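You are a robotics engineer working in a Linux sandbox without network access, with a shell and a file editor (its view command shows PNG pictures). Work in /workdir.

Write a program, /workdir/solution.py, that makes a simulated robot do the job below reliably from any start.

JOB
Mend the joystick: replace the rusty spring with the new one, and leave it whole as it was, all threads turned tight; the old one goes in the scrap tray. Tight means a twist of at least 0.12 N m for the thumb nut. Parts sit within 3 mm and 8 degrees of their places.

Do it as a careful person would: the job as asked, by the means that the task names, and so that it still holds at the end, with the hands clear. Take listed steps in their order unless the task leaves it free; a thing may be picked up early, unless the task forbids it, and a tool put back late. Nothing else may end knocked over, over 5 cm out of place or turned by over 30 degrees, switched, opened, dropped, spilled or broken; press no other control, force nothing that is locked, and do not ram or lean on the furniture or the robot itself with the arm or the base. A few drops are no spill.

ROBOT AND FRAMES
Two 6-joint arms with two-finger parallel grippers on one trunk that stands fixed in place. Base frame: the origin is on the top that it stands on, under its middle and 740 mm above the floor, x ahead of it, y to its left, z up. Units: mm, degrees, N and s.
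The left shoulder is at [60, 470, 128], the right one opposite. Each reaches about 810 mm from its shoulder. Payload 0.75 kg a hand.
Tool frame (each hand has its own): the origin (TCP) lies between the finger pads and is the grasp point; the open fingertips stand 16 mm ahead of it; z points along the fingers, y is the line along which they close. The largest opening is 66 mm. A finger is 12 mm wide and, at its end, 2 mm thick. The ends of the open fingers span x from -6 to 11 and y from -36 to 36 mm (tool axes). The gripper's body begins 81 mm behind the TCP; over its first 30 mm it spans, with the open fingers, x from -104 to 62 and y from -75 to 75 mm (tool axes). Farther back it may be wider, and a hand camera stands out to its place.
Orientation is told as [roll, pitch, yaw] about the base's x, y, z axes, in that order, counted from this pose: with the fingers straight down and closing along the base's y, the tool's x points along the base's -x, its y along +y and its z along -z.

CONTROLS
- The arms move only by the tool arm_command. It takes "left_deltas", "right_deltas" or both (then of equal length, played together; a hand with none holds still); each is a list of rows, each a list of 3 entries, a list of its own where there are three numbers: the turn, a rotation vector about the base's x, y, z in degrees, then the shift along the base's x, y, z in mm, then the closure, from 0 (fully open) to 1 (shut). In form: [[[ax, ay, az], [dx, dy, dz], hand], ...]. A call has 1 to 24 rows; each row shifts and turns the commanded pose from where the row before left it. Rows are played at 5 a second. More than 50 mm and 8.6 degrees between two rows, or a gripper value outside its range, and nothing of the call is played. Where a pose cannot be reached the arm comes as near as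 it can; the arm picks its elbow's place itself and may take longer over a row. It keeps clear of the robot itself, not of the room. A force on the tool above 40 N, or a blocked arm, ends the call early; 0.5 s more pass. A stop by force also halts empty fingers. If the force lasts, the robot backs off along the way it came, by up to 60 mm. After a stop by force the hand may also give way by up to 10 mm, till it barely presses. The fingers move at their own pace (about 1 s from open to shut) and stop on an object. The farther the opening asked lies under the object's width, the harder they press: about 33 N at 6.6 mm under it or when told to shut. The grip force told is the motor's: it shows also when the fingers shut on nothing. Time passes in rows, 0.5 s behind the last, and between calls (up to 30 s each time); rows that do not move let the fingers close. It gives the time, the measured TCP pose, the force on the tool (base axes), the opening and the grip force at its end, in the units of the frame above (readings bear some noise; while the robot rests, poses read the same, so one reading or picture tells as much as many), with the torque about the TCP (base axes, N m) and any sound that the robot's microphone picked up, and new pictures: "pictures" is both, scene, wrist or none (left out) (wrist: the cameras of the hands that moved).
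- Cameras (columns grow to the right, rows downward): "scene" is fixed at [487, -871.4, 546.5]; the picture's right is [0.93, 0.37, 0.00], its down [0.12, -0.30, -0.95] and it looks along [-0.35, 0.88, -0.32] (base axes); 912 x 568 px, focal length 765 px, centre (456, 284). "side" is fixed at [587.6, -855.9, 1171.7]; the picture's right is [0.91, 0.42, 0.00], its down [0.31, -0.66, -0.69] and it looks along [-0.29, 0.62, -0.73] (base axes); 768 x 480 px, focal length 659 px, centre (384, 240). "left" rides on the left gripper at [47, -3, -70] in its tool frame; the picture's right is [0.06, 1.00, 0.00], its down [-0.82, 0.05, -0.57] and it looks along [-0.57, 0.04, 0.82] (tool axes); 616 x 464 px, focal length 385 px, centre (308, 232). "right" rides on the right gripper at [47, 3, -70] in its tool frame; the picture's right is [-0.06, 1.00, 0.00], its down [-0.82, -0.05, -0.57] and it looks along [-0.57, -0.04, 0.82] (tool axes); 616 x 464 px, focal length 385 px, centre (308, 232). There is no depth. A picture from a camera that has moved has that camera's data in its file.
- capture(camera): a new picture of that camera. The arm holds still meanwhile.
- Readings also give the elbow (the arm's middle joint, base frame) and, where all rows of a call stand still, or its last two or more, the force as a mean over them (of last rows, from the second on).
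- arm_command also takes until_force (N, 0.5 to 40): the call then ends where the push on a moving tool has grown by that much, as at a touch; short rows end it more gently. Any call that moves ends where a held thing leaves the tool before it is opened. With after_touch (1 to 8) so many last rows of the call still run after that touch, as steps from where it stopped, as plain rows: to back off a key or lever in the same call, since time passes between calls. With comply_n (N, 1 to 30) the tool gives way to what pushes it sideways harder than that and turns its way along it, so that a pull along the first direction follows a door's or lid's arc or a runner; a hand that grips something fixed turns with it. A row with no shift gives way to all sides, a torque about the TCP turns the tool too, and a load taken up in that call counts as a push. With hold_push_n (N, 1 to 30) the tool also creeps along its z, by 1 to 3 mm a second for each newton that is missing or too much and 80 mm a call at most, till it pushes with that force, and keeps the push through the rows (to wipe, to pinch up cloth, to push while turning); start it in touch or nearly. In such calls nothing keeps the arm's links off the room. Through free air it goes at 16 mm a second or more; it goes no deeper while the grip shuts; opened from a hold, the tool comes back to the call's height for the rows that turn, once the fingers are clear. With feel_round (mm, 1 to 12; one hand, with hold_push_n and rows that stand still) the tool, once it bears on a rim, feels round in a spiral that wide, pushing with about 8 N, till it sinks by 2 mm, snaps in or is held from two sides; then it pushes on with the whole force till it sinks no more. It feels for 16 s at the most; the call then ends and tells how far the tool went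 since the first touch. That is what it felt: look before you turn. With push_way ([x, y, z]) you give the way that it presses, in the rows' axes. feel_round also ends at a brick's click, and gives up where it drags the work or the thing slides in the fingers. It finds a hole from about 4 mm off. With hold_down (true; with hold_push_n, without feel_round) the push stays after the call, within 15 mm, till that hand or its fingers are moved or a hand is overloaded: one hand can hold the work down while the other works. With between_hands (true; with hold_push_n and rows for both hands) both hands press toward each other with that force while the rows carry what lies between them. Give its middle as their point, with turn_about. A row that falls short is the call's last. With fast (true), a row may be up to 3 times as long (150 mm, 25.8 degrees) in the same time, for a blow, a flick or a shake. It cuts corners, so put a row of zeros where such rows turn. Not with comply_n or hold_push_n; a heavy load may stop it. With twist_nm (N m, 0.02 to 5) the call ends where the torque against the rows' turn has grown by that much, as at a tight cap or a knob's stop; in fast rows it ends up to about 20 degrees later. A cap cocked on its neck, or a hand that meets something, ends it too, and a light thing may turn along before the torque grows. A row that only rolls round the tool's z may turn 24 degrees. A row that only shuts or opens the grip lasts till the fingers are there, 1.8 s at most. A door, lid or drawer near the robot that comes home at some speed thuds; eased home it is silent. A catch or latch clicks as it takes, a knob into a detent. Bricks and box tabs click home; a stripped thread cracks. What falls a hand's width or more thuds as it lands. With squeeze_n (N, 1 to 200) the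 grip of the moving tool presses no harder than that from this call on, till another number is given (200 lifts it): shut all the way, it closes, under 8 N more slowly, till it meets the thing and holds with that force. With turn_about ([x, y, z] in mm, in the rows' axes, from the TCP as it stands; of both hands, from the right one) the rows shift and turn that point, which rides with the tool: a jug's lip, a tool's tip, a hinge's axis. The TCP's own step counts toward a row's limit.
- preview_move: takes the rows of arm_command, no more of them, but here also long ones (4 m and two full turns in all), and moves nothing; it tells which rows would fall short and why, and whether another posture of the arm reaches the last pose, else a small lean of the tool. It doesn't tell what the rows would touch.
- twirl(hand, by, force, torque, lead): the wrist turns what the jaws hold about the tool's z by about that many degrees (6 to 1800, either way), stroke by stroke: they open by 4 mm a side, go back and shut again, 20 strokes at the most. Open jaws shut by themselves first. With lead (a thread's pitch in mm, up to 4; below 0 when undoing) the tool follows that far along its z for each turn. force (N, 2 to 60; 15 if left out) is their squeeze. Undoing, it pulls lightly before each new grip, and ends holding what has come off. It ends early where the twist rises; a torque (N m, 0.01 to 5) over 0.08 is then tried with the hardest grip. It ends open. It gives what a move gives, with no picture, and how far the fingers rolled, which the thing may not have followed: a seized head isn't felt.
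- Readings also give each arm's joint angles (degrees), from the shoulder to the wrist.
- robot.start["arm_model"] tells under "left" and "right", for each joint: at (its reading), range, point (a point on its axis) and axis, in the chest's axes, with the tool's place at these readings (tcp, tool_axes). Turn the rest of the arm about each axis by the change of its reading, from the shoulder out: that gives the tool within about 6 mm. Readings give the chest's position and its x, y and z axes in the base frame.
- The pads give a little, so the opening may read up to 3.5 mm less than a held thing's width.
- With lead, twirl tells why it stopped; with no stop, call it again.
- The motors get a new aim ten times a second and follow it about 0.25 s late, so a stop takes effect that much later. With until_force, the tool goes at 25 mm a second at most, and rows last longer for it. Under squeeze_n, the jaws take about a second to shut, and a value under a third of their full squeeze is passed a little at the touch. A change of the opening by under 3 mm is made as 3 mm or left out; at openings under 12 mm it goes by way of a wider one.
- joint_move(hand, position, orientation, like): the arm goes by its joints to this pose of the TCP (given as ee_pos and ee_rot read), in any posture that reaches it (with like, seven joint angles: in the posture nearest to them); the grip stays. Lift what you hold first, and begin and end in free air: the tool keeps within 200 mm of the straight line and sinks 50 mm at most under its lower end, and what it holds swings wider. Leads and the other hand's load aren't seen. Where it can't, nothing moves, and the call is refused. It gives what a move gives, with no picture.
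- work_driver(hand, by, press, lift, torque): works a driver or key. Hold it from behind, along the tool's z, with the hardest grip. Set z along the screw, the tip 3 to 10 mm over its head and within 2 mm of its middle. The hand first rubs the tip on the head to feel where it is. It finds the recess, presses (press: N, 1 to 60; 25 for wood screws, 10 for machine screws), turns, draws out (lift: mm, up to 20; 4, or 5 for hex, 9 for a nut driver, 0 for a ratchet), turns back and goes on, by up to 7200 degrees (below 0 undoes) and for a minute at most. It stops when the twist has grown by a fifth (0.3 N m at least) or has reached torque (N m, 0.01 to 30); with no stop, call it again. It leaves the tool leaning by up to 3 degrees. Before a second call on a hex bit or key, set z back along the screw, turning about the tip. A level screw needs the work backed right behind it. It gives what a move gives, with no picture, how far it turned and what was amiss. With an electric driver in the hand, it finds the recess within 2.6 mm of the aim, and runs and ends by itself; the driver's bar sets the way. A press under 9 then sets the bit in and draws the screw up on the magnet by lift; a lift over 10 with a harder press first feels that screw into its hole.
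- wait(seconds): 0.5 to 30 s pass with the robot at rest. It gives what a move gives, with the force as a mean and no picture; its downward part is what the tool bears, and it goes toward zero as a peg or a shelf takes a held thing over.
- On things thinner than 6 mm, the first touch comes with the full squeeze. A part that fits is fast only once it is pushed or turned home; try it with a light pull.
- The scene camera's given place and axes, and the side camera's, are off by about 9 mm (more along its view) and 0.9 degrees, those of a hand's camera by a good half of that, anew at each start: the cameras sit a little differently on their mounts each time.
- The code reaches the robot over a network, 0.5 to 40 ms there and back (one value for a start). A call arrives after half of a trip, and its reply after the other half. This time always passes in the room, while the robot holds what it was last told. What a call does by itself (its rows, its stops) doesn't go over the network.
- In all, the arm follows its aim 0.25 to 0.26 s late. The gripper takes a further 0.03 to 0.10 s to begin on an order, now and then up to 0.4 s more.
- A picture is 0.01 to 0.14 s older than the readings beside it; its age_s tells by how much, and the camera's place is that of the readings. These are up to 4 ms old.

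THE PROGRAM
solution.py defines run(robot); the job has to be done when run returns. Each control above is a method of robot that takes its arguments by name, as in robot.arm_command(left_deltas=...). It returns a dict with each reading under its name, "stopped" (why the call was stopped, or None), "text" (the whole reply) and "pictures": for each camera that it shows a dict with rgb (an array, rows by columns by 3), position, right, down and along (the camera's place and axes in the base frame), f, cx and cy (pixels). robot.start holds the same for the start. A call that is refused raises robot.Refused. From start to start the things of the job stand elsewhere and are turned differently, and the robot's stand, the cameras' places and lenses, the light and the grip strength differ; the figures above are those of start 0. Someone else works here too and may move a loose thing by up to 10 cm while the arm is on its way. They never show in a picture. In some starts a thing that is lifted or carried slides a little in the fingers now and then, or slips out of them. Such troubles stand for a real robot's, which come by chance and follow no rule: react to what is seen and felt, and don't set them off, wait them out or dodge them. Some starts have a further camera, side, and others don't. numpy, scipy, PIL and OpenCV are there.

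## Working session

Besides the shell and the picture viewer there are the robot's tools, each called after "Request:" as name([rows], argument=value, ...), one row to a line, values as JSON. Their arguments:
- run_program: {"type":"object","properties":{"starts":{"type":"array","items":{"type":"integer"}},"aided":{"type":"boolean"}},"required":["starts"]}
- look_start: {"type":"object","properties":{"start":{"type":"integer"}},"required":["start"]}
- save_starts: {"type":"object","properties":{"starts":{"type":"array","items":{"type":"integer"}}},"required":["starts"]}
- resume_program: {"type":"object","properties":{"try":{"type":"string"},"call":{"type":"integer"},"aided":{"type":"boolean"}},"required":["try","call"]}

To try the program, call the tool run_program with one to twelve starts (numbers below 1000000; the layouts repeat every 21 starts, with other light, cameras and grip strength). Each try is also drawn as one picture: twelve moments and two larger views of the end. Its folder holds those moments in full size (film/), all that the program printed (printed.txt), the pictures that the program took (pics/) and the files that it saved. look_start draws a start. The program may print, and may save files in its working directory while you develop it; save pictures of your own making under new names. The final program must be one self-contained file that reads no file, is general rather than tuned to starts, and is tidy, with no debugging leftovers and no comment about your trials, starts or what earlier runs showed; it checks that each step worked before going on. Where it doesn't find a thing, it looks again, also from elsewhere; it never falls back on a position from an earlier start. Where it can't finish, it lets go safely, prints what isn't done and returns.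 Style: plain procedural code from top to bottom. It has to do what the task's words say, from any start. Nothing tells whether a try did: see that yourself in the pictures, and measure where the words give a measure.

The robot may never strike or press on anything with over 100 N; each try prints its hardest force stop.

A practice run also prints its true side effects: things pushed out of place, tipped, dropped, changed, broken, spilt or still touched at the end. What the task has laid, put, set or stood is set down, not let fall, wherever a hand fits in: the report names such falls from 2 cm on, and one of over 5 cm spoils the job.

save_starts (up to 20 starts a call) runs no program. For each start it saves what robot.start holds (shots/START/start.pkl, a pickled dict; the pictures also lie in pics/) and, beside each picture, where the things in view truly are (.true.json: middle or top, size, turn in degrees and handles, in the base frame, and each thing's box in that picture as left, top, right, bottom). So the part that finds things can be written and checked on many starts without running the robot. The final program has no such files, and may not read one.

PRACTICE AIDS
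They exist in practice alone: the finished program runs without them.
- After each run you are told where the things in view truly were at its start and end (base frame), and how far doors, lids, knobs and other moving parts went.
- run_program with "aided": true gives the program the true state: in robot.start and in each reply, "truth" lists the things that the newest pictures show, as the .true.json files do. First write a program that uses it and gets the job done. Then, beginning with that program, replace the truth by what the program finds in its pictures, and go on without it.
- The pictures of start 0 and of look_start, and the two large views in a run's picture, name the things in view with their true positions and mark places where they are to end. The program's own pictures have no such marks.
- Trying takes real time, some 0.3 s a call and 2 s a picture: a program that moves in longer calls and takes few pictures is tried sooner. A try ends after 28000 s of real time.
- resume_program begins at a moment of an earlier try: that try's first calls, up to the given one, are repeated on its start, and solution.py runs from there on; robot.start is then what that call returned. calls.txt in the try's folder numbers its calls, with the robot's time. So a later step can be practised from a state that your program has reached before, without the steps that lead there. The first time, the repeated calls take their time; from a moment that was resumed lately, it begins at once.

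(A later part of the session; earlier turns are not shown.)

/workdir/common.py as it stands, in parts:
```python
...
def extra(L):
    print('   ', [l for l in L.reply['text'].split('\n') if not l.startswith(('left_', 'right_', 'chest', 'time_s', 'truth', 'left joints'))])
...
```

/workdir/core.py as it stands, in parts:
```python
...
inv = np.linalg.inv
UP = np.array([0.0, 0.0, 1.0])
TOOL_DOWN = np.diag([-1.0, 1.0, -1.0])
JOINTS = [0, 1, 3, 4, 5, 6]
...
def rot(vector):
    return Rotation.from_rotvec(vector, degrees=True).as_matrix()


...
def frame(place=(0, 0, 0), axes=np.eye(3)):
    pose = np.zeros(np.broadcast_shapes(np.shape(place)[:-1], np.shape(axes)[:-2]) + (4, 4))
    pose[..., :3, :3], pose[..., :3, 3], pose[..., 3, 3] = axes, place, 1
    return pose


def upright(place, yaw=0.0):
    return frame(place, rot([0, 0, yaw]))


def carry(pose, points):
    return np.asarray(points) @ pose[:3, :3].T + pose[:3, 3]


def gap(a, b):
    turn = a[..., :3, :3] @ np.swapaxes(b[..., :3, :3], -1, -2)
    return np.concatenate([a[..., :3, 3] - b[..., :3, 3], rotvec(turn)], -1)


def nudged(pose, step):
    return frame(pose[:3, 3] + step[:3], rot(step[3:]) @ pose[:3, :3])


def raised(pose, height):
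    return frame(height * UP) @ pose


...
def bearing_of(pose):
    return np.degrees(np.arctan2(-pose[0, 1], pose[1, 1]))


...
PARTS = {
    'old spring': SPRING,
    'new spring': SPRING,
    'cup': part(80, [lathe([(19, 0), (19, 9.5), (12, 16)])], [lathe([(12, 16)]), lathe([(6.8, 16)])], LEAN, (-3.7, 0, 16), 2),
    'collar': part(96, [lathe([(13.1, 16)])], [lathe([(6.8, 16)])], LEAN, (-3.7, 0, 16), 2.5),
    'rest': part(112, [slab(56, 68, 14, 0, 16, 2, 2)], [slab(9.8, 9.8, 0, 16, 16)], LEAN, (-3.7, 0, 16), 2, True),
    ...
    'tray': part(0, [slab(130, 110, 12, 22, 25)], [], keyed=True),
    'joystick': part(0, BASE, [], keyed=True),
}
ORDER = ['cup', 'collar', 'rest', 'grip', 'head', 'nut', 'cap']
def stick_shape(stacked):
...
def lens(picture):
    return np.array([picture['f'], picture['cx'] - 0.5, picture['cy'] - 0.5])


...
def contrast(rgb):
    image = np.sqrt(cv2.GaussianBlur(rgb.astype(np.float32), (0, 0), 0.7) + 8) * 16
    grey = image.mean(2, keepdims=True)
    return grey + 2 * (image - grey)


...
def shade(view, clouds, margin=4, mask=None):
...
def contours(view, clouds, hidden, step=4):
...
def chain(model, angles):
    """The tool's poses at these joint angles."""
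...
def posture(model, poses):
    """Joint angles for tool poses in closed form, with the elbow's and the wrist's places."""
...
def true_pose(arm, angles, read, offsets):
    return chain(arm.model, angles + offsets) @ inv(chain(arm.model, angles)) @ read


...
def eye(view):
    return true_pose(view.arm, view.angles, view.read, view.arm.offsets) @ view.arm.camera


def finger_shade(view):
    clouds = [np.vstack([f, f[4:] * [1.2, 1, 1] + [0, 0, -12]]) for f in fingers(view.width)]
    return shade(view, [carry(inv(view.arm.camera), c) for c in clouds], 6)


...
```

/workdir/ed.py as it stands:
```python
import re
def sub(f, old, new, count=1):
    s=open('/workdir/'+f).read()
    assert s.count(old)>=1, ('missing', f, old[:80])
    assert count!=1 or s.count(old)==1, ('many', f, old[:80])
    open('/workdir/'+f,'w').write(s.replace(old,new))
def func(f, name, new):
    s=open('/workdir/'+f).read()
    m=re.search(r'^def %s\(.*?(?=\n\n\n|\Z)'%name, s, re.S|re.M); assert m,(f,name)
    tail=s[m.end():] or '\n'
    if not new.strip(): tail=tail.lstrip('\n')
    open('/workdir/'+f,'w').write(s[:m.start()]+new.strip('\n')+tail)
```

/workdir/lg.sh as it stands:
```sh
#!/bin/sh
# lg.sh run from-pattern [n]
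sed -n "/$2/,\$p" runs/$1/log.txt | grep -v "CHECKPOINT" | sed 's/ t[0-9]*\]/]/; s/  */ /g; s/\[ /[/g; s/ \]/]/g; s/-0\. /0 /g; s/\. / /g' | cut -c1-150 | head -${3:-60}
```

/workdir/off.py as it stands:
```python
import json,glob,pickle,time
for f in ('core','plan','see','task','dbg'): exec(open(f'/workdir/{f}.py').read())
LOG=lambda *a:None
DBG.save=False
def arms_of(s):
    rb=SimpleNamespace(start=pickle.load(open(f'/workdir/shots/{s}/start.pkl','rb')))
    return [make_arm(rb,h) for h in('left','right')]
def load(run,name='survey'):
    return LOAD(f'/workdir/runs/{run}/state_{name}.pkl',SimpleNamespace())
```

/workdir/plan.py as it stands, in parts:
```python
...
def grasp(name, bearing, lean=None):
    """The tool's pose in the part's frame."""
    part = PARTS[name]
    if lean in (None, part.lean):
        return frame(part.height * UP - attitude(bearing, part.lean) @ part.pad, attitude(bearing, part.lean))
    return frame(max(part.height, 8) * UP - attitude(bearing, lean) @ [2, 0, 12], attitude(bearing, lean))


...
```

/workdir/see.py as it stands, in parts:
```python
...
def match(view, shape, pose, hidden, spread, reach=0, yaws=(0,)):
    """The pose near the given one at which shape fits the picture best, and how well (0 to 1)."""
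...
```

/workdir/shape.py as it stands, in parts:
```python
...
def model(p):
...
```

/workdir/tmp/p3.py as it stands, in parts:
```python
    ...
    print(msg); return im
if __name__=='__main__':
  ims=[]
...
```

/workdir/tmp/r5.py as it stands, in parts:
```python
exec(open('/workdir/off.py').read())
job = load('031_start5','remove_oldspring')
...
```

```bash
cd /workdir && cat ov.py; sh lg.sh 032_start8 "===== install nut" 200 | grep " stick " | head -24 | cut -c1-100; grep "=====" runs/032_start8/log.txt | cut -c1-60 | tr '\n' ' '; python3 ov.py 032_start8 157 160 167 168
```

```text
import sys,glob,cv2,numpy as np
# ov.py run out v1 v2 ... : merge all overlays of each view
run=sys.argv[1]; ims=[]
for v in sys.argv[2:]:
    fs=sorted(glob.glob(f'/workdir/runs/{run}/o{int(v):03d}_*.png')); im=None
    cols=[(0,0,255),(0,255,0),(0,255,255),(255,0,255),(255,255,0),(255,0,0)]
    for k,f in enumerate(fs):
        a=cv2.imread(f); m=(a==(0,0,255)).all(2)
        if im is None: im=a.copy()
        im[cv2.dilate(m.astype(np.uint8),np.ones((2,2)))>0]=cols[k%6]
    cv2.putText(im,v,(5,20),0,.6,(255,255,255),2); ims.append(im)
n=min(3,len(ims)); ims+=[ims[0]*0]*(-len(ims)%n)
cv2.imwrite('/workdir/tmp/m.png',np.vstack([np.hstack(ims[i:i+n]) for i in range(0,len(ims),n)]))
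[l c1224 v153] stick 222 [0.63, 0.8] [-2 0.2 0.9 0.2 -0.4 0.7]
[l c1227 v154] stick 231 [0.75, 0.75] [0.2 -0.2 0 0.2 -0.4 -0.1]
[l c1235 v155] stick 230 [0.8, 0.8] [-0.1 0 0.1 0.1 -0.5 -0.1]
[l c1248 v156] stick 252 [0.89, 0.89] [0.3 -0.3 0 0.2 -0.4 0.]
[l c1253 v157] stick 260 [0.26, 0.57] [1.5 2.5 -0.4 0.1 0 0.]
[l c1262 v158] stick 310 [0.55, 0.56] [0.1 0.2 -0.2 0.1 0.1 -0.1]
[l c1271 v159] stick 307 [0.51, 0.58] [2.6 0.1 -0.3 0.1 -0.4 -0.1]
[l c1280 v160] stick 304 [0.55, 0.55] [1.1 -0.3 -0.7 0.2 -0.2 0.2]
[l c1289 v161] stick 306 [0.47, 0.47] [0.5 -0.1 -0.5 0.1 0 0.1]
[l c1291 v162] stick 308 [0.56, 0.56] [0 0.2 -0.5 0.1 -0.2 -0.2]
[l c1303 v163] stick 284 [0.52, 0.52] [0.3 -1.5 -0.6 0.1 0 0.8]
[l c1313 v164] stick 277 [0.52, 0.51] [0.3 0 -0.4 0.2 0.1 0.1]
[l c1323 v165] stick 319 [0.48, 0.49] [-0.6 0.3 -0.1 0.2 -0.1 -0.]
[l c1325 v166] stick 312 [0.54, 0.54] [-0.9 0 -0.6 0.2 -0.1 -0.3]
[l c1336 v167] stick 305 [0.49, 0.49] [-0.3 0.5 -0.4 0.1 -0.2 0.2]
[l c1338 v168] stick 300 [0.54, 0.56] [0.7 0.2 -0.5 0.1 0 0.1]
[l c1350 v169] stick 308 [0.48, 0.49] [-0.6 -0.2 -0.7 0.2 -0.1 0.1]
[l c1352 v170] stick 266 [0.46, 0.46] [0.5 0.2 -0.1 0.1 0.1 -0.]
[l c1354 v171] stick 271 [0.53, 0.59] [-0.1 -0.1 -0.3 0.1 0 -0.1]
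[l c1364 v172] stick 289 [0.5, 0.5] [-0.9 0.2 -0.7 0.2 -0.2 0.3]
[l c1366 v173] stick 262 [0.47, 0.48] [-0.5 0.2 -0.2 0.1 -0.1 -0.1]
[l c1368 v174] stick 270 [0.55, 0.55] [-0.5 -0.1 -0.4 0.1 -0.2 -0.1]
[l c1376 v175] stick 307 [0.55, 0.55] [-0.1 0 -0.3 0.2 -0.2 0.3]
[l c1384 v176] stick 315 [0.49, 0.48] [-0.3 0 -0.4 0.2 -0.2 -0.1]
[l c129 v23 t123] ===== make_room new spring [l c129 v23 t123] ===== remove cap [l c176 v28 t222] ===== remove nut [l c292 v42 t377] ===== remove head [l c326 v47 t416] ===== remove grip [l c371 v52 t474] ===== remove rest [l c410 v57 t523] ===== remove collar [l c452 v62 t576] ===== remove cup [l c497 v67 t637] ===== remove old spring [l c546 v71 t648] ===== install new spring [l c599 v78 t782] ===== install cup [l c744 v95 t947] ===== install collar [l c870 v110 t1076] ===== install rest [l c1011 v127 t1222] ===== install grip [l c1162 v144 t1379] ===== install head [l c1204 v150 t1427] ===== install nut 
```

View /workdir/tmp/m.png

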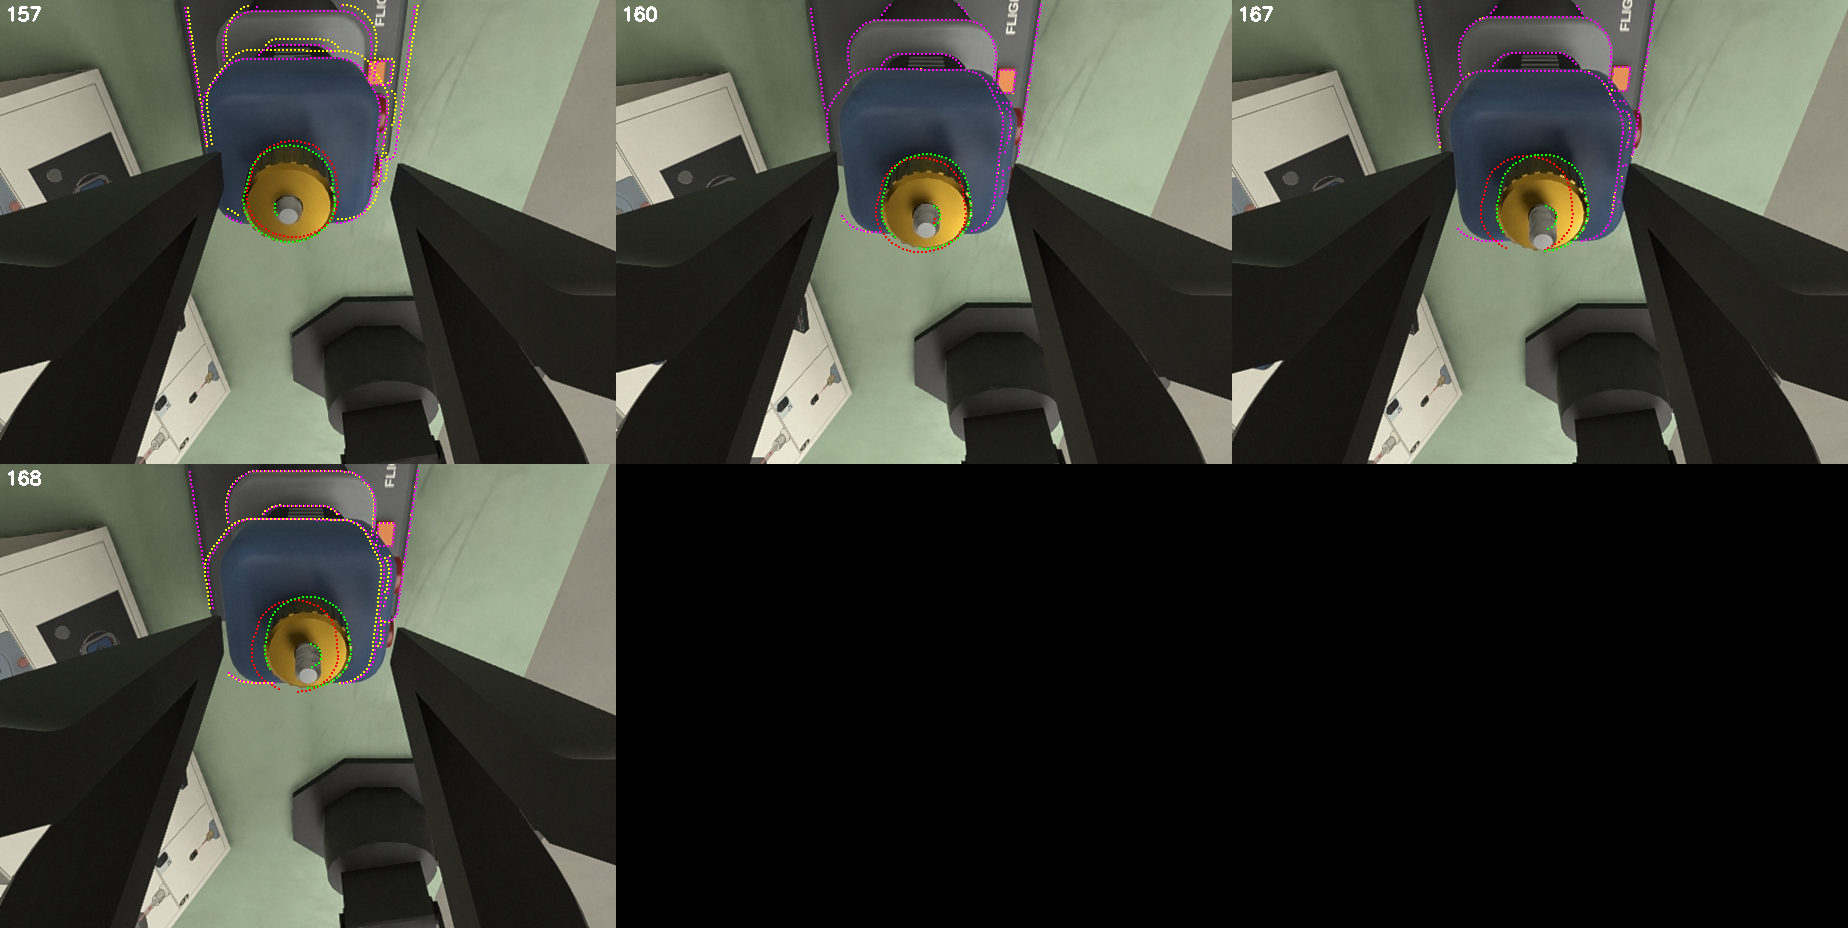

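```bash
cd /workdir && sh lg.sh 032_start8 . 40 | grep -v "hint" | head -22 | cut -c1-150;  sh lg.sh 032_start8 "===== install new" 75 | cut -c1-110
```

```text
[l c60 v11] camera q 0.94 [-1.8 1.1 2.5 0.1 -0.1 -0.3]
[r c60 v11] camera q 1.00 [-2.3 -2.8 3.1 0 -0.1 -0.1]
[l c69 v12] sight q 0.95 [-7.4 9.3 -10.2 -0.4 -4 0.2]
[l c74 v13] sight q 0.98 [-1.2 0.3 -3.3 0.3 -0.1 -0.]
[l c78 v14] sight q 0.96 [2.3 1 -5.5 0.9 -0.4 -0.2]
[l c82 v15] sight q 0.92 [3.9 -1.8 -5.1 0.3 -0.4 -0.1]
[l c86 v16] sight q 0.97 [2.9 -3.3 -0.1 -0.3 -0.8 -0.]
[l c90 v17] sight q 0.85 [-0.1 -1.7 1.1 0.3 -0.2 -0.2]
[l c96 v18] sight q 0.97 [0.1 0.7 -1.3 -0.3 -0.6 0.]
[r c109 v19] sight q 0.95 [8.7 -4 -17.8 -3.4 -0.6 -1.3]
[r c109 v19] no route to [145.9 97.5 345.] -19 room [41.3 -289.7]
[r c109 v19] no route to [5.6 69.4 345.] 11 room [41.3 -289.7]
[r c115 v20] sight q 0.90 [9.8 -0.6 -2.3 -0.5 -0.4 -0.6]
[r c119 v21] sight q 0.96 [-1.5 2.8 -1.4 0.2 0.2 0.1]
[r c123 v22] sight q 0.92 [-3.8 3.5 -4.3 -0.3 0.4 0.1]
[r c129 v23] sight q 0.97 [1.5 2 -3.5 -0.2 -0.3 0.3]
[l c129 v23] offsets [-0.1 -0.9 -0.1 1.2 1.4 4.7] cam [-0.3 -0.1 -0.2 0.6 -0.1 -0.1] J [144.6 99.2 0.] -89.4
[r c129 v23] offsets [-0.1 -1.2 1.1 3 -1.1 -2.1] cam [-0.3 0 -0.2 -0.3 0.1 -0.1] J [144.6 99.2 0.] -89.4
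[l c129 v23] ===== make_room new spring
[l c129 v23] ===== remove cap
[l c145 v24] stick 291 [0.94, 0.94] [-1.5 -2.1 0.1 0.1 -0.4 0.]
[l c148 v25] stick 310 [0.96, 0.96] [-0.2 0.3 -0.1 0.1 -0.4 0.]
[l c546 v71] ===== install new spring
[l c558 v72] spot new spring [0.34, 0.79] [4.4 1.3 -2.9 0.1 0 0.]
[l c562 v72] closed on new spring width 28.8 miss [-0.5 0.5 0.4 0.1 0.1 -0.1] F [2 -1.9 0.6]
[l c564 v73] hold new spring [0.53, 0.76] [0.6 -0.4 -2.1 -0.1 0.1 0.]
[l c573 v75] hold new spring [0.7, 0.67] [0.1 0.2 1.3 0.1 0 0.]
[l c573 v75] stick 231 [0.92, 0.89] [0.8 -1.7 -1.7 -0.1 -0.1 0.4]
[l c576 v76] hold new spring [0.62, 0.79] [0 0.1 -0.8 1.3 0 0.]
[l c576 v76] stick 134 [0.99, 0.99] [0.5 0.8 -0.7 0 -0.1 0.2]
[l c577 v76] down 236.1 [0.1 0 -0.6 0 0.3 0.2] F [-0.4 -7.5 2.9]
[l c578 v76] down 221.4 [-0.1 0.3 1.1 -0.3 0 -0.1] F [0.1 -1.7 3.5]
[l c579 v76] down 208.6 [0.4 0.5 -0.2 0.1 0 0.1] F [1 0.6 1.4]
[l c580 v76] down 194.3 [0.3 0.2 0.6 0.1 -0.1 0.3] F [0.5 -0.9 3.9]
[l c581 v76] down 181.0 [-0.5 -0.5 -0.1 -0.3 -0.3 -0.3] F [-0.2 -0.7 3.7]
[l c582 v76] down 166.9 [-1.2 0.2 -2.6 0.1 0.1 -0.3] F [-0.3 0.5 2.1]
[l c583 v76] down 150.3 [-0.7 0.1 0.9 0.1 0 -0.4] F [-1.2 -0.7 2.7]
[l c584 v76] down 137.3 [0.1 -0.3 0.5 -0.1 0.1 -0.1] F [-0.7 -2 3.5]
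[l c585 v76] down 123.7 [0.4 0.3 0 -0.1 0 0.4] F [-0.8 -1.9 2.7]
[l c586 v76] down 109.7 [1.2 0.4 0 0.1 -0.1 0.3] F [0.1 -1.2 3.2]
[l c587 v76] down 95.7 [-0.5 -0.7 0.4 0 0 0.2] F [-0.2 -1.3 2.7]
[l c588 v76] down 82.2 [0.1 1 -1 -0.2 -0.2 -0.] F [-0.8 -1.7 3.]
[l c589 v76] down 67.2 [-0.8 -0.4 -1.3 -0.1 0.2 -0.5] F [-2.1 -1.5 2.6]
[l c590 v76] down 56 [0.1 1.2 -0.3 0.1 0.1 -0.1] F [-1 -1.7 3.8]
[l c592 v77] hold new spring [0.54, 0.56] [0 0 -0.2 0 0 0.]
[l c592 v77] stick 395 [0.74, 0.74] [0.2 1.3 -0.7 0 -0.3 -0.1]
[l c594 v77] down 49 [0.4 -0.1 1.4 -0.2 -0.1 0.1] F [-0.3 -2.7 2.7]
[l c598 v78] stick 527 [0.79, 0.79] [0 -0.2 -0.8 0 -0.3 0.]
[l c598 v78] inspect new spring q 0.67 [0 0.5 0 -0.1 0.1 -0.]
[l c599 v78] ===== install cup
[l c608 v79] spot cup [0.88, 0.88] [0 -0.1 1.1 -0.2 0 0.]
[l c618 v79] closed on cup width 36.0 miss [2.5 0.9 0.3 -0.1 -0.4 -0.] F [5.8 -10.1 0.4]
[l c620 v80] hold cup [0.88, 0.88] [0.7 0.1 0.9 -0.3 0 0.]
[l c630 v82] hold cup [0.9, 0.9] [0.1 0.1 0.2 0 0 -0.]
[l c630 v82] stick 295 [0.85, 0.85] [-0.7 -2.2 -1.9 0 0 -0.]
[l c633 v83] hold cup [0.88, 0.88] [0 0 -0.1 0.1 0 -0.]
[l c633 v83] stick 140 [1.0, 1.0] [0.2 1.3 -0.7 0 0 0.]
[l c636 v83] down 250.0 [-0.8 0.7 -1.4 0.1 -0.1 0.1] F [-0.1 3.2 -4.5]
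[l c638 v83] down 242.5 [0.6 0.4 -0.2 -0.1 -0.3 -0.1] F [-0.6 -1.2 2.8]
[l c639 v83] down 228.4 [0.4 0.4 -0.2 -0.3 0.1 0.2] F [-0.2 -0.9 4.3]
[l c640 v83] down 217.5 [0.8 0 -0.5 -0.1 -0.1 0.4] F [0.6 -1.1 3.8]
[l c642 v83] down 210.0 [0.8 0.1 5.7 -1 -0.5 -0.3] F [-3.4 2.1 18.6]
[l c645 v84] hold cup [0.42, 0.81] [0 0.6 0.4 4.2 -0.1 -0.]
[l c645 v84] stick 154 [1.0, 1.0] [0.4 0.2 -0.9 0 -0.1 -0.]
[l c650 v84] down 210.0 [-0.6 -1.1 5.9 -1 -0.6 2.1] F [-6.5 3 17.7]
[l c653 v85] hold cup [0.51, 0.89] [0 0.4 0.3 3.7 -0.2 0.]
[l c658 v85] down 210.0 [0.1 0.1 6.4 -0.5 -0.8 -0.6] F [-5.5 5.1 15.5]
[l c661 v86] hold cup [0.88, 0.89] [0 0 0 0.1 -0.1 0.]
[l c666 v86] down 210.0 [0.2 -0.7 7 -1 -0.6 1.9] F [-3.6 1.1 12.9]
[l c669 v87] hold cup [0.88, 0.88] [0 0 0 0.1 -0.1 0.]
[l c674 v87] down 210.0 [-0.9 0.9 5.5 -1 -0.3 -2.5] F [-4 3.7 13.4]
[l c677 v88] hold cup [0.89, 0.9] [0 0 0 0.1 -0.1 0.]
[l c682 v88] down 210.0 [-1.1 0 5.4 -0.7 -0.5 -0.1] F [-3.9 3.9 14.2]
[l c685 v89] hold cup [0.9, 0.9] [0 0 0 0.1 0 0.]
[l c690 v89] down 210.0 [-1.1 -2.2 7 -1.4 -0.5 2.2] F [-4.4 2 16.6]
[l c693 v90] hold cup [0.87, 0.87] [0 0 0 0.1 0 -0.]
[l c698 v90] down 210.0 [0.7 -0.5 6.8 -0.7 -0.5 -2.6] F [-5.6 8.5 16.2]
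[l c701 v91] hold cup [0.79, 0.86] [0 0.2 0 1.2 0 -0.]
[l c706 v91] down 210.0 [1.1 -0.4 6.9 -0.9 -0.6 -0.5] F [-5.3 6.8 14.7]
[l c709 v92] hold cup [0.74, 0.87] [0 0.2 0.2 2 0 0.]
[l c714 v92] down 210.0 [0.5 -0.1 6.7 -0.7 -0.8 1.9] F [-6.3 -0.1 15.5]
[l c717 v93] hold cup [0.87, 0.87] [0 0 0 0 0 -0.]
[l c722 v93] down 210.0 [-0.6 0.7 5.4 -0.5 -0.7 -3.4] F [-2.8 1.5 10.4]
[l c725 v94] hold cup [0.88, 0.88] [0 0 0 0.1 0 -0.]
[l c730 v94] down 210.0 [-2.1 1.1 -3 0 0.2 -0.2] F [-0.3 -3.4 4.3]
[l c731 v94] down 193.0 [-0.7 -0.2 -2 0.1 0.3 0.1] F [-0.4 -1.8 3.6]
[l c732 v94] down 176.9 [-0.7 -0.1 -1.1 0.2 0.2 -0.2] F [-1.8 -2.2 4.3]
[l c733 v94] down 161.8 [-0.3 0.1 1.2 -0.1 0 -0.3] F [-1.3 -4.7 4.1]
[l c734 v94] down 149.0 [-0.3 0.1 -1 -0.1 0 -0.3] F [-1.1 -2.8 4.6]
[l c735 v94] down 134.1 [0.2 0.4 -1.3 -0.1 -0.1 -0.2] F [-1.9 -2.3 4.4]
[l c736 v94] down 118.7 [0.4 0.1 0.9 0 0 0.3] F [-2 -4.4 4.4]
[l c737 v94] down 105.7 [0.5 0.3 -0.8 0 -0.3 0.2] F [-0.7 -3.7 5.]
[l c738 v94] down 91.0 [0.4 0.3 -1.8 0 0 0.3] F [-1.2 -2.6 3.7]
[l c739 v94] down 79 [1.2 0.1 1.4 0 -0.1 0.1] F [-1.4 -1.5 6.]
[l c743 v95] stick 340 [0.8, 0.8] [1.6 -0.6 -0.7 -0.1 -0.2 0.2]
[l c743 v95] inspect cup q 0.72 [-0.7 -0.8 1.2 0.1 0 -0.2]
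[l c744 v95] ===== install collar
```

```bash
cd /workdir && ls runs/032_start8/pics | head -5; ls runs/032_start8/pics | wc -l; cat runs/032_start8/pics/$(ls runs/032_start8/pics | grep json | sed -n 30p); sed -n 140,146p runs/032_start8/calls.txt | cut -c1-150; python3 -c "
import pickle
L=pickle.load(open('runs/032_start8/log.pkl','rb'));print(len(L),L[100].keys())"
```

```text
000_left.json
000_left.png
000_right.json
000_right.png
000_scene.json
380
{"position": [123.6, 95.9, 229.0], "right": [-0.0305, -0.9993, -0.0228], "down": [-0.9854, 0.0339, -0.1665], "along": [0.1671, 0.0173, -0.9858], "f": 385.3, "cx": 308.0, "cy": 232.0, "age_s": 0.037}140 179.0 s arm_command
141 181.3 s arm_command
142 183.7 s arm_command
143 186.0 s arm_command
144 187.1 s arm_command
145 187.2 s capture
146 188.1 s arm_command
1186 dict_keys(['hand', 'pose', 'aim', 'stopped', 'text', 'time_s', 'left_ee_pos', 'left_ee_rot', 'left_ft_force', 'left_ft_torque', 'left_gripper_width', 'left_grip_force', 'left_joint angles', 'left_elbow', 'right_ee_pos', 'right_ee_rot', 'right_ft_force', 'right_ft_torque', 'right_gripper_width', 'right_grip_force', 'right_joint angles', 'right_elbow', "left joints allow a turn about the tool's z of", 'chest position', 'chest axes'])
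```

```bash
cd /workdir && ls runs/032_start8/pics | sed -n 9,14p; cat > tmp/ds.py <<'E'
exec(open('/workdir/off.py').read())
import os
def views_of(run):
    """All captured views of a run with the state of the step they were taken in."""
    d=f'/workdir/runs/{run}'
    L=pickle.load(open(d+'/log.pkl','rb'))
    caps=[(int(l.split()[0]),float(l.split()[1])) for l in open(d+'/calls.txt') if 'capture' in l]
    pics=sorted(f for f in glob.glob(d+'/pics/*.png') if not os.path.basename(f).startswith('000'))
    job=load(run); out=[]
    for v,((n,t),f) in enumerate(zip(caps,pics)):
        hand=os.path.basename(f)[4:-4]
        if hand not in('left','right'): continue
        r=[c for c in L if c['time_s']<=t+0.05 and c['hand']==hand][-1]
        arm=[a for a in job.arms if a.hand==hand][0]
        meta=json.load(open(f[:-3]+'json')); rgb=cv2.imread(f)[:,:,::-1].copy()
        turn=Rotation.from_euler('xyz',r[hand+'_ee_rot'],degrees=True).as_matrix()
        out.append(SimpleNamespace(number=v,call=n,arm=arm,rgb=rgb,k=lens(meta),angles=np.array(r[hand+'_joint angles'])[JOINTS],read=frame(r[hand+'_ee_pos'],turn@TOOL_DOWN),width=r[hand+'_gripper_width'],load=None,held=None,aim=r['aim'],force=r[hand+'_ft_force']))
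    return job,out
def free_fits(run):
    job,views=views_of(run); views={v.number:v for v in views}
    stacked=['old spring']+ORDER; J=job.places['joystick']; rows=[]; name=None; heldv=set(); insp=set()
    lines=open(f'/workdir/runs/{run}/log.txt').read().split('\n')
    for l in lines:
        m=re.match(r'\[\w c\d+ v(\d+) t\d+\] (hold|inspect) ',l)
        if m: (heldv if m[2]=='hold' else insp).add(int(m[1]))
    for l in lines:
        if l.startswith('CHECKPOINT') and 'survey' not in l and 'failed' not in l:
            st=load(run,l.split()[1]); stacked=st.stacked; J=st.places['joystick']; step,name=l.split()[1].rsplit('_',1); name=name.replace('spring',' spring')
        m=re.match(r'\[\w c\d+ v(\d+) t\d+\] (stick \d|sight)',l)
        if not m or int(m[1]) not in views: continue
        v=views[int(m[1])]; v.image=contrast(v.rgb); S=list(stacked); hidden=finger_shade(v)
        if v.number in heldv or v.number in insp:
            S=[s for s in S if s!=name]
            if v.number in heldv: P=true_pose(v.arm,v.angles,v.read,v.arm.offsets); P=P@inv(grasp(name,90))
            else: P=raised(J,227 if name=='nut' else PARTS[name].seat)
            hidden=shade(v,[carry(inv(eye(v))@P,PARTS[name].hull)],22,hidden)
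        shape=[c-150*UP for c in stick_shape(S)]
        pose,q=match(v,shape,raised(J,150),hidden,[8,8,8,1,1,3],24)
        pose,q=match(v,shape,pose,hidden,[8,8,8,3,3,3],0)
        n=len(contours(v,[carry(inv(eye(v))@pose,c) for c in shape],hidden)[0])
        rows.append(dict(v=v.number,hand=v.arm.hand,name=name,angles=v.angles,read=v.read,seen=inv(eye(v))@pose,pose=pose,q=q,n=n,held=v.number in heldv,aim=v.aim,width=v.width))
        v.image=None
    for a in job.arms: a.robot=None
    pickle.dump((job.arms,rows),open(f'/workdir/tmp/ff_{run}.pkl','wb'))
    return rows
if __name__=='__main__':
    for run in sys.argv[1:]: free_fits(run)
E
(python3 tmp/ds.py 032_start8 032_start4 032_start5 031_start0 & python3 tmp/ds.py 032_start7 032_start10 031_start1 031_start3; wait); python3 - <<'E'
exec(open('/workdir/off.py').read())
arms,rows=pickle.load(open('tmp/ff_032_start8.pkl','rb'))
for r in rows:
    if r['hand']=='left' and r['q']>0.7 and r['n']>200 and (r['v']<60 or r['v']%3==0): print(r['v'],r['name'],int(r['held']),r['n'],'%.2f'%r['q'],r['angles'].round(0),r['pose'][:3,3],np.degrees(r['pose'][:2,2]))
E
```

```text
006_left.json
006_left.png
012_left.json
012_left.png
017_left.json
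017_left.png
12 None 0 357 0.95 [ 45. -20. 103.  48.  75. 112.] [144.   98.3 148.7] [-0.2 -0.2]
13 None 0 313 0.98 [ 60.   7.  66.  35. 107.  90.] [144.4  98.5 149.1] [-0.6 -0.2]
14 None 0 368 0.96 [100.   6.  60.  -2. 113.  88.] [146.8  98.6 147.7] [-0.7  0.2]
15 None 0 319 0.92 [127. -26.  94. -17. 108.  70.] [148.2  96.7 146. ] [-0.2 -0.1]
```

```bash
cd /workdir && ls runs/032_start8/pics | sed -n 30,50p | tr '\n' ' '; ls runs/032_start8/pics | tail -12| tr '\n' ' '; grep capture runs/032_start8/calls.txt | sed -n 12,24p | tr '\n' ' '
```

```text
065_right.png 070_right.json 070_right.png 082_left.json 082_left.png 088_left.json 088_left.png 092_left.json 092_left.png 097_left.json 097_left.png 1003_left.json 1003_left.png 1013_left.json 1013_left.png 101_left.json 101_left.png 1021_left.json 1021_left.png 1029_left.json 1029_left.png 954_left.json 954_left.png 957_left.json 957_left.png 970_left.json 970_left.png 978_left.json 978_left.png 986_left.json 986_left.png 995_left.json 995_left.png 60 62.1 s capture 69 75.8 s capture 74 80.9 s capture 78 85.1 s capture 82 89.3 s capture 86 92.9 s capture 90 96.7 s capture 96 104.9 s capture 109 129.5 s capture 115 137.8 s capture 119 141.7 s capture 123 145.7 s capture 129 154.1 s capture 
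```

```bash
cd /workdir && python3 - <<'E'
from ed import *
sub('tmp/ds.py',"""pics=sorted(f for f in glob.glob(d+'/pics/*.png') if not os.path.basename(f).startswith('000'))""","""pics=sorted((f for f in glob.glob(d+'/pics/*.png') if not os.path.basename(f).startswith('000')),key=lambda f:int(os.path.basename(f).split('_')[0]))""")
sub('tmp/ds.py',"hand=os.path.basename(f)[4:-4]","hand=os.path.basename(f).split('_')[1][:-4]")
E
(python3 tmp/ds.py 032_start8 032_start4 032_start5 031_start0 & python3 tmp/ds.py 032_start7 032_start10 031_start1 031_start3; wait); python3 - <<'E'
exec(open('/workdir/off.py').read())
arms,rows=pickle.load(open('tmp/ff_032_start8.pkl','rb'))
for r in rows:
    if r['hand']=='left' and r['q']>0.7 and r['n']>200 and (r['v']<66 or r['v']%3==0): print(r['v'],r['name'],int(r['held']),r['n'],'%.2f'%r['q'],r['angles'].round(0),r['pose'][:3,3],np.degrees(r['pose'][:2,2]))
E
```

```text
12 None 0 357 0.95 [ 45. -20. 103.  48.  75. 112.] [144.   98.3 148.7] [-0.2 -0.2]
13 None 0 313 0.98 [ 60.   7.  66.  35. 107.  90.] [144.4  98.5 149.1] [-0.6 -0.2]
14 None 0 368 0.96 [100.   6.  60.  -2. 113.  88.] [146.8  98.6 147.7] [-0.7  0.2]
15 None 0 319 0.92 [127. -26.  94. -17. 108.  70.] [148.2  96.7 146. ] [-0.2 -0.1]
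16 None 0 362 0.97 [ 77. -26.  93.  -1. 108.  -5.] [145.6  97.3 147.4] [-0.3 -0.2]
17 None 0 300 0.85 [  9. -27.  96.  20. 112. -95.] [144.2  96.6 149.7] [-0.2 -0.4]
18 None 0 351 0.97 [ 110.  -22.  106.  -50.   75. -115.] [145.6  98.9 147.6] [-0.6  0.2]
24 cap 0 287 0.94 [ 78.   7.  70.  -1. 103.   3.] [143.7  97.3 150.1] [-0.4 -0.2]
25 cap 0 303 0.96 [ 78.   7.  72.  -1. 100.   3.] [143.5  97.6 150. ] [-0.4 -0.2]
26 cap 1 237 0.98 [78.  7. 75. -2. 99.  4.] [143.4  98.3 149.6] [-0.4 -0.3]
29 nut 0 285 0.93 [ 78.   7.  69.  -1. 103.   3.] [143.4  98.3 150.1] [-0.4 -0.2]
30 nut 0 236 0.89 [  78.    4.   83.   -1.   92. -160.] [144.9 101.3 150.1] [-1.1 -0.3]
31 nut 0 251 0.88 [  78.    5.   82.   -1.   92. -160.] [144.9 101.3 149.6] [-1.  -0.4]
32 nut 0 240 0.89 [  77.    5.   82.   -1.   92. -159.] [145.2 102.  150. ] [-1.1 -0.4]
33 nut 0 235 0.88 [  78.    5.   83.   -2.   92. -160.] [144.9 102.1 149.9] [-1.1 -0.4]
34 nut 0 265 0.90 [  77.    5.   83.   -1.   92. -159.] [145.  102.3 150. ] [-1.1 -0.4]
35 nut 0 232 0.93 [  77.    5.   81.   -1.   94. -159.] [145.1 101.9 150. ] [-1.1 -0.3]
36 nut 0 235 0.89 [  77.    5.   83.   -1.   93. -160.] [145.2 102.1 150.1] [-1.1 -0.3]
37 nut 0 217 0.93 [  78.    5.   80.   -2.   95. -160.] [145.3 102.2 149.8] [-1.1 -0.3]
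38 nut 0 245 0.89 [  77.    5.   82.   -1.   93. -159.] [144.8 102.2 150. ] [-1.1 -0.3]
39 nut 0 242 0.89 [  77.    5.   82.   -1.   92. -159.] [145.1 102.  149.8] [-1.1 -0.4]
40 nut 1 268 0.91 [ 77.   5.  80.  -1.  95. 160.] [146.  101.1 149.6] [-1.1  0.1]
43 head 0 261 0.93 [ 77.   7.  68.  -1. 104.  74.] [145.5  98.5 149.7] [-0.6  0.2]
44 head 0 360 0.88 [77.  5. 83. -1. 92. 73.] [145.5  99.2 150.1] [-0.5  0.2]
48 grip 0 260 0.96 [ 77.   9.  60.  -1. 110.  73.] [145.3  98.5 149.1] [-0.6  0.2]
49 grip 0 472 0.83 [77.  5. 90. -1. 85. 73.] [145.6  99.6 149.6] [-0.7  0.1]
50 grip 1 235 0.81 [77.  6. 92. -1. 83. 73.] [146.5  99.6 149.8] [-0.2  0.2]
53 rest 0 362 0.93 [100.   4.  85. -45.  97. -88.] [145.5 101.5 148.7] [-0.8  0.3]
54 rest 0 598 0.76 [ 99.   9. 105. -45.  78. -71.] [145.  101.7 149. ] [-0.7 -0. ]
58 collar 0 365 0.95 [ 100.   -6.   97.  -45.   82. -102.] [144.9 100.7 148.2] [-0.8  0.1]
59 collar 0 583 0.81 [100.   2. 119. -52.  61. -80.] [145.5 101.9 148.8] [-0.7  0.1]
60 collar 1 366 0.84 [100.   4. 120. -53.  60. -77.] [145.2 102.4 149. ] [-0.8  0.2]
63 cup 0 359 0.97 [ 100.   -6.   96.  -45.   82. -102.] [144.9 100.7 148.1] [-0.8  0.1]
64 cup 0 594 0.76 [100.   4. 120. -53.  60. -77.] [145.2 101.8 148.9] [-0.8  0.1]
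65 cup 1 399 0.80 [100.   5. 121. -54.  58. -74.] [145.7 102.4 149.2] [-0.6  0.1]
75 new spring 1 213 0.94 [  91.   -0.   88.  -45.   84. -103.] [145.1 100.2 148. ] [-0.6  0. ]
78 new spring 0 490 0.83 [101.  10. 117. -52.  66. -68.] [145.6 102.5 149.1] [-0.7  0.1]
144 grip 0 251 0.71 [  79.    5.   91.   -4.   86. -106.] [146.4 103.8 149.7] [-0.6 -0.3]
153 nut 1 214 0.88 [ 77.   6.  70.  -1. 103.   2.] [145.1 100.6 150.9] [-0.4 -0.5]
156 nut 0 233 0.91 [77.  6. 76. -1. 99.  3.] [145.5 100.3 150. ] [-0.5 -0.5]
159 nut 0 297 0.77 [ 77.   5.  82.  -1.  92. 160.] [147.8 102.5 149.9] [-1.2 -0.2]
162 nut 0 277 0.83 [ 77.   5.  80.  -2.  95. 159.] [148.  102.5 149.9] [-1.2 -0.2]
165 nut 0 265 0.71 [ 77.   6.  82.  -1.  93. 160.] [148.4 101.4 149.9] [-0.8 -0.4]
168 nut 0 268 0.84 [ 77.   5.  81.  -1.  94. 160.] [147.5 101.2 149.5] [-1.3 -0.2]
171 nut 0 240 0.83 [ 77.   5.  79.  -1.  96. 160.] [147.5 101.1 150. ] [-1.2 -0.2]
174 nut 0 235 0.83 [ 77.   6.  79.  -1.  96. 160.] [147.8 101.1 149.8] [-1.2 -0.3]
177 nut 0 265 0.80 [ 77.   5.  81.  -1.  94. 160.] [147.5 101.2 149.9] [-1.3 -0.3]
180 nut 0 270 0.71 [ 77.   5.  83.  -1.  92. 160.] [148.4 101.1 149.6] [-0.7 -0.3]
```

```bash
cd /workdir && cat > tmp/km.py <<'E'
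exec(open('/workdir/off.py').read())
RUNS='032_start8 032_start4 032_start5 031_start0 032_start7 032_start10 031_start1 031_start3'.split()
def chain7(model,angles,extra):
    """extra: dict joint-> small frame inserted before that joint"""
    pose=frame(128*UP)
    for i,j in enumerate(JOINTS):
        axis,point=np.array(model['axis'][j]),np.array(model['point'][j])
        if j in extra:
            e=extra[j]; R=rot(e[3:]); pose=pose@frame(point-R@point+e[:3],R)
        turn=rot(np.multiply.outer(angles[:,i]-model['at'][j],axis/np.linalg.norm(axis)))
        pose=pose@frame(point-turn@point,turn)
    u,_,v=np.linalg.svd(np.array(model['tool_axes']).T)
    return pose@frame(model['tcp'],u@v)
def levers(arm,angles):
    P=chain(arm.model,angles); _,el,wr=posture(arm.model,P); sh=arm.shoulder+128*UP
    h=lambda a,b: np.linalg.norm((a-b)[...,:2],axis=-1)
    ahead=(wr-sh)*[1,1,0]; ahead/=np.linalg.norm(ahead,axis=1,keepdims=True)
    d=lambda a,b:((a-b)*ahead).sum(1)
    g=P[:,:3,3]-110*P[:,:3,2]
    ax4=(wr-el)/np.linalg.norm(wr-el,axis=1,keepdims=True)
    tq=np.cross(g-wr,-UP); ax5=np.cross(ax4,P[:,:3,2]); ax5/=np.linalg.norm(ax5,axis=1,keepdims=True)
    return np.c_[(d(el,sh)*1.5+d(g,sh))/500,d(g,el)/300,(tq*ax4).sum(1)/80,(tq*ax5).sum(1)/80]
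def fit(run,terms,only_survey=False,hand='left'):
    arms,rows=pickle.load(open(f'/workdir/tmp/ff_{run}.pkl','rb')); arm=[a for a in arms if a.hand==hand][0]
    rows=[r for r in rows if r['hand']==hand and r['q']>0.78 and r['n']>200]
    keep=[];cnt={}
    for r in rows:
        k=tuple((r['angles']/15).round()); cnt[k]=cnt.get(k,0)+1
        if cnt[k]<=2: keep.append(r)
    rows=keep
    A=np.array([r['angles'] for r in rows]); bias=inv(chain(arm.model,A))@np.array([r['read'] for r in rows]); seen=np.array([r['seen'] for r in rows])
    early=np.array([r['name'] in(None,'cap') and not (r['name']=='cap' and r['v']>60) for r in rows]); sur=np.array([r['name'] is None for r in rows])
    J0=rows[0]['pose']; truth=upright(np.r_[(J0[:2,3]/50).round()*50,150],round(bearing_of(J0)/90)*90)
    lv=levers(arm,A)
    def parts(x):
        off=np.tile(x[:6],(len(A),1)); extra={}; k=16
        for t in terms:
            if t[0]=='sag': off[:,t[1]]+=x[k]*lv[:,t[1]-1]
            elif t[0]=='gain': off[:,t[1]]+=x[k]*(A[:,t[1]]-A[:,t[1]].mean())/100
            else: extra.setdefault(t[0],np.zeros(6))[t[1]]+=x[k]
            k+=1
        s=seen.copy(); s[:,2,3]/=1+x[12]/100
        P=chain7(arm.model,A+off,extra)@bias@nudged(arm.finger_camera,x[6:12])@s
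        g=gap(P,nudged(truth,np.r_[x[13:15],0,0,0,x[15]]))
        return g
    def res(x):
        g=parts(x)/[.7,.7,1,.2,.2,.25]; g[~early]*=[0,0,1,1,1,0]
        if only_survey: g[~sur]=0
        return np.r_[g.ravel(),x[:6]/2,x[6:13]/[.5,.5,.5,.4,.4,.6,1.5],x[13:16]/(100 if only_survey else 0.3),x[16:]/[2 if t[0] in('sag','gain') or t[1]>2 else 8 for t in terms]]
    f=least_squares(res,np.r_[arm.offsets,np.zeros(10+len(terms))],loss='soft_l1',max_nfev=30)
    g=parts(f.x)
    return f.cost,f.x,np.r_[np.sqrt((g[early,:3]**2).mean(0)),np.sqrt((g[:,3:5]**2).mean(0))],g[~sur]
if __name__=='__main__':
    np.set_printoptions(precision=2)
    base=[fit(r,[]) for r in RUNS]
    for r,b in zip(RUNS,base): print(r,'%.0f'%b[0],b[1],b[2])
    for t in [('sag',1),('sag',2),('sag',3),('sag',4)]+[('gain',i) for i in range(6)]+[(0,i) for i in range(5)]+[(1,3),(3,3),(3,5),(3,0),(3,2),(5,0),(5,1),(5,2)]:
        fs=[fit(r,[t]) for r in RUNS]
        print(t,'gain',np.array([b[0]-f[0] for b,f in zip(base,fs)]).round(0),'val',np.array([f[1][16] for f in fs]).round(1))
E
python3 tmp/km.py
```

```text
032_start8 60 [-1.44 -0.73 -0.38  1.8   1.44  4.21  1.38 -0.06 -0.03  0.26 -0.24 -0.13  0.46 -0.01 -0.18  1.25] [1.13 1.32 2.88 0.16 0.21]
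032_start4 21 [-0.09 -0.02 -0.5  -0.    0.49  3.63 -0.39  0.03 -0.38  0.18  0.63 -0.14  0.74 -0.01 -0.03  0.14] [0.47 0.4  1.35 0.09 0.15]
032_start5 19 [ 1.46  0.49 -0.39 -2.53 -0.88 -2.28 -0.11  0.24 -0.33  0.23  0.5  -0.14  0.61  0.01  0.14 -0.77] [0.29 0.92 0.57 0.08 0.11]
031_start0 42 [-2.48 -0.56  0.53  6.54  0.49 -0.5   0.25  0.01  0.1  -0.26 -0.07 -0.    1.37  0.05 -2.71  0.1 ] [1.03 0.76 1.13 0.16 0.2 ]
032_start7 34 [-2.61 -0.6   0.29  5.15  1.5  -2.82  0.17  0.53  0.01  0.38  0.   -0.31  1.25  0.02 -1.01  0.9 ] [0.56 0.63 0.99 0.12 0.17]
032_start10 12 [-1.05 -0.15  0.12  2.25  0.43  1.71  0.13  0.1  -0.34  0.13  0.16 -0.28  0.72 -0.01 -0.09  0.19] [0.35 0.48 0.69 0.07 0.09]
031_start1 20 [-0.53  0.16 -0.65 -0.41  1.75  2.43  0.52 -0.12  0.12 -0.06 -0.45 -0.01  0.33 -0.07  0.1   0.73] [0.39 0.44 1.2  0.08 0.14]
031_start3 37 [ 0.19  0.43 -1.29 -1.7   1.46  2.5  -0.22  0.24 -0.05  0.63  0.42 -0.47  0.56 -0.05  0.01  0.54] [0.56 0.81 1.81 0.11 0.15]
('sag', 1) gain [0. 0. 1. 0. 0. 0. 0. 0.] val [ 0.1 -0.1 -0.1  0.   0.  -0.1  0.   0.1]
('sag', 2) gain [1. 0. 1. 0. 0. 1. 0. 0.] val [ 0.6  0.4  0.5 -0.1  0.3  0.4  0.3  0.1]
('sag', 3) gain [2. 2. 0. 0. 0. 0. 0. 0.] val [-0.2 -0.2 -0.   0.1  0.1 -0.1 -0.1 -0. ]
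('sag', 4) gain [0. 0. 0. 0. 0. 0. 0. 0.] val [ 0.1  0.1  0.  -0.1 -0.2 -0.  -0.1 -0.1]
('gain', 0) gain [0. 0. 0. 1. 1. 1. 0. 0.] val [ 0.1  0.1  0.1  0.4  0.3  0.2 -0.1 -0.1]
('gain', 1) gain [0. 0. 1. 0. 0. 0. 0. 0.] val [ 0.2 -0.2 -0.3  0.   0.1 -0.2 -0.   0.2]
('gain', 2) gain [3. 0. 0. 1. 1. 0. 0. 0.] val [-0.6  0.2  0.2 -0.4 -0.4 -0.1  0.1  0.2]
('gain', 3) gain [2. 2. 0. 0. 1. 0. 0. 0.] val [-0.4 -0.3  0.   0.1  0.2 -0.1 -0.1 -0.1]
('gain', 4) gain [0. 0. 0. 0. 0. 0. 0. 0.] val [ 0.2 -0.1 -0.1  0.  -0.2 -0.1 -0.1 -0.2]
('gain', 5) gain [0. 0. 0. 0. 0. 0. 0. 1.] val [-0.   0.   0.  -0.1 -0.   0.   0.   0.1]
(0, 0) gain [0. 0. 0. 3. 1. 0. 2. 1.] val [  1.8   0.5  -1.4 -11.8  -5.    0.4   4.5   3.1]
(0, 1) gain [ 2.  0.  1. 12.  6.  0.  0.  0.] val [ 1.9  0.3 -0.8  4.9  3.3  0.6 -0.7 -0.1]
(0, 2) gain [0. 0. 1. 2. 0. 0. 0. 0.] val [-0.2 -0.1  0.8 -2.3 -0.8  0.5  0.2 -0. ]
(0, 3) gain [2. 0. 0. 2. 8. 0. 0. 0.] val [-0.4 -0.   0.1 -0.3 -0.5  0.   0.1 -0. ]
(0, 4) gain [42.  7.  6.  7.  0.  1.  5. 19.] val [ 0.8  0.3 -0.3 -0.4  0.  -0.1  0.3  0.5]
(1, 3) gain [10.  1.  4.  1.  1.  1.  0.  6.] val [-0.6 -0.2  0.6  0.3  0.2  0.2 -0.1 -0.4]
(3, 3) gain [1. 0. 0. 0. 0. 0. 0. 0.] val [-0.3 -0.1  0.1  0.1  0.1 -0.  -0.1 -0.2]
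(3, 5) gain [12.  2.  1.  1.  0.  0.  1.  2.] val [-1.2 -0.3  0.2  0.3  0.1  0.  -0.2 -0.4]
(3, 0) gain [12.  1.  3.  2.  0.  1.  1.  8.] val [ 5.4  1.6 -2.3 -2.7 -0.7 -1.5  1.2  3.3]
(3, 2) gain [0. 0. 0. 4. 1. 0. 0. 0.] val [ 0.   0.4  0.5 -3.2 -1.4  0.   0.5  0.5]
(5, 0) gain [11.  1.  3.  7.  1.  2.  1.  7.] val [ 4.9  1.4 -1.7 -3.3 -1.1 -1.7  1.   3.1]
(5, 1) gain [25.  2.  4.  1.  1.  0.  0.  6.] val [ 4.   1.2 -1.4 -0.9  0.8 -0.6  0.5  2. ]
(5, 2) gain [2. 0. 0. 0. 1. 0. 0. 0.] val [-1.8  0.5  0.5 -0.8 -1.2  0.2 -0.5  0.1]
```

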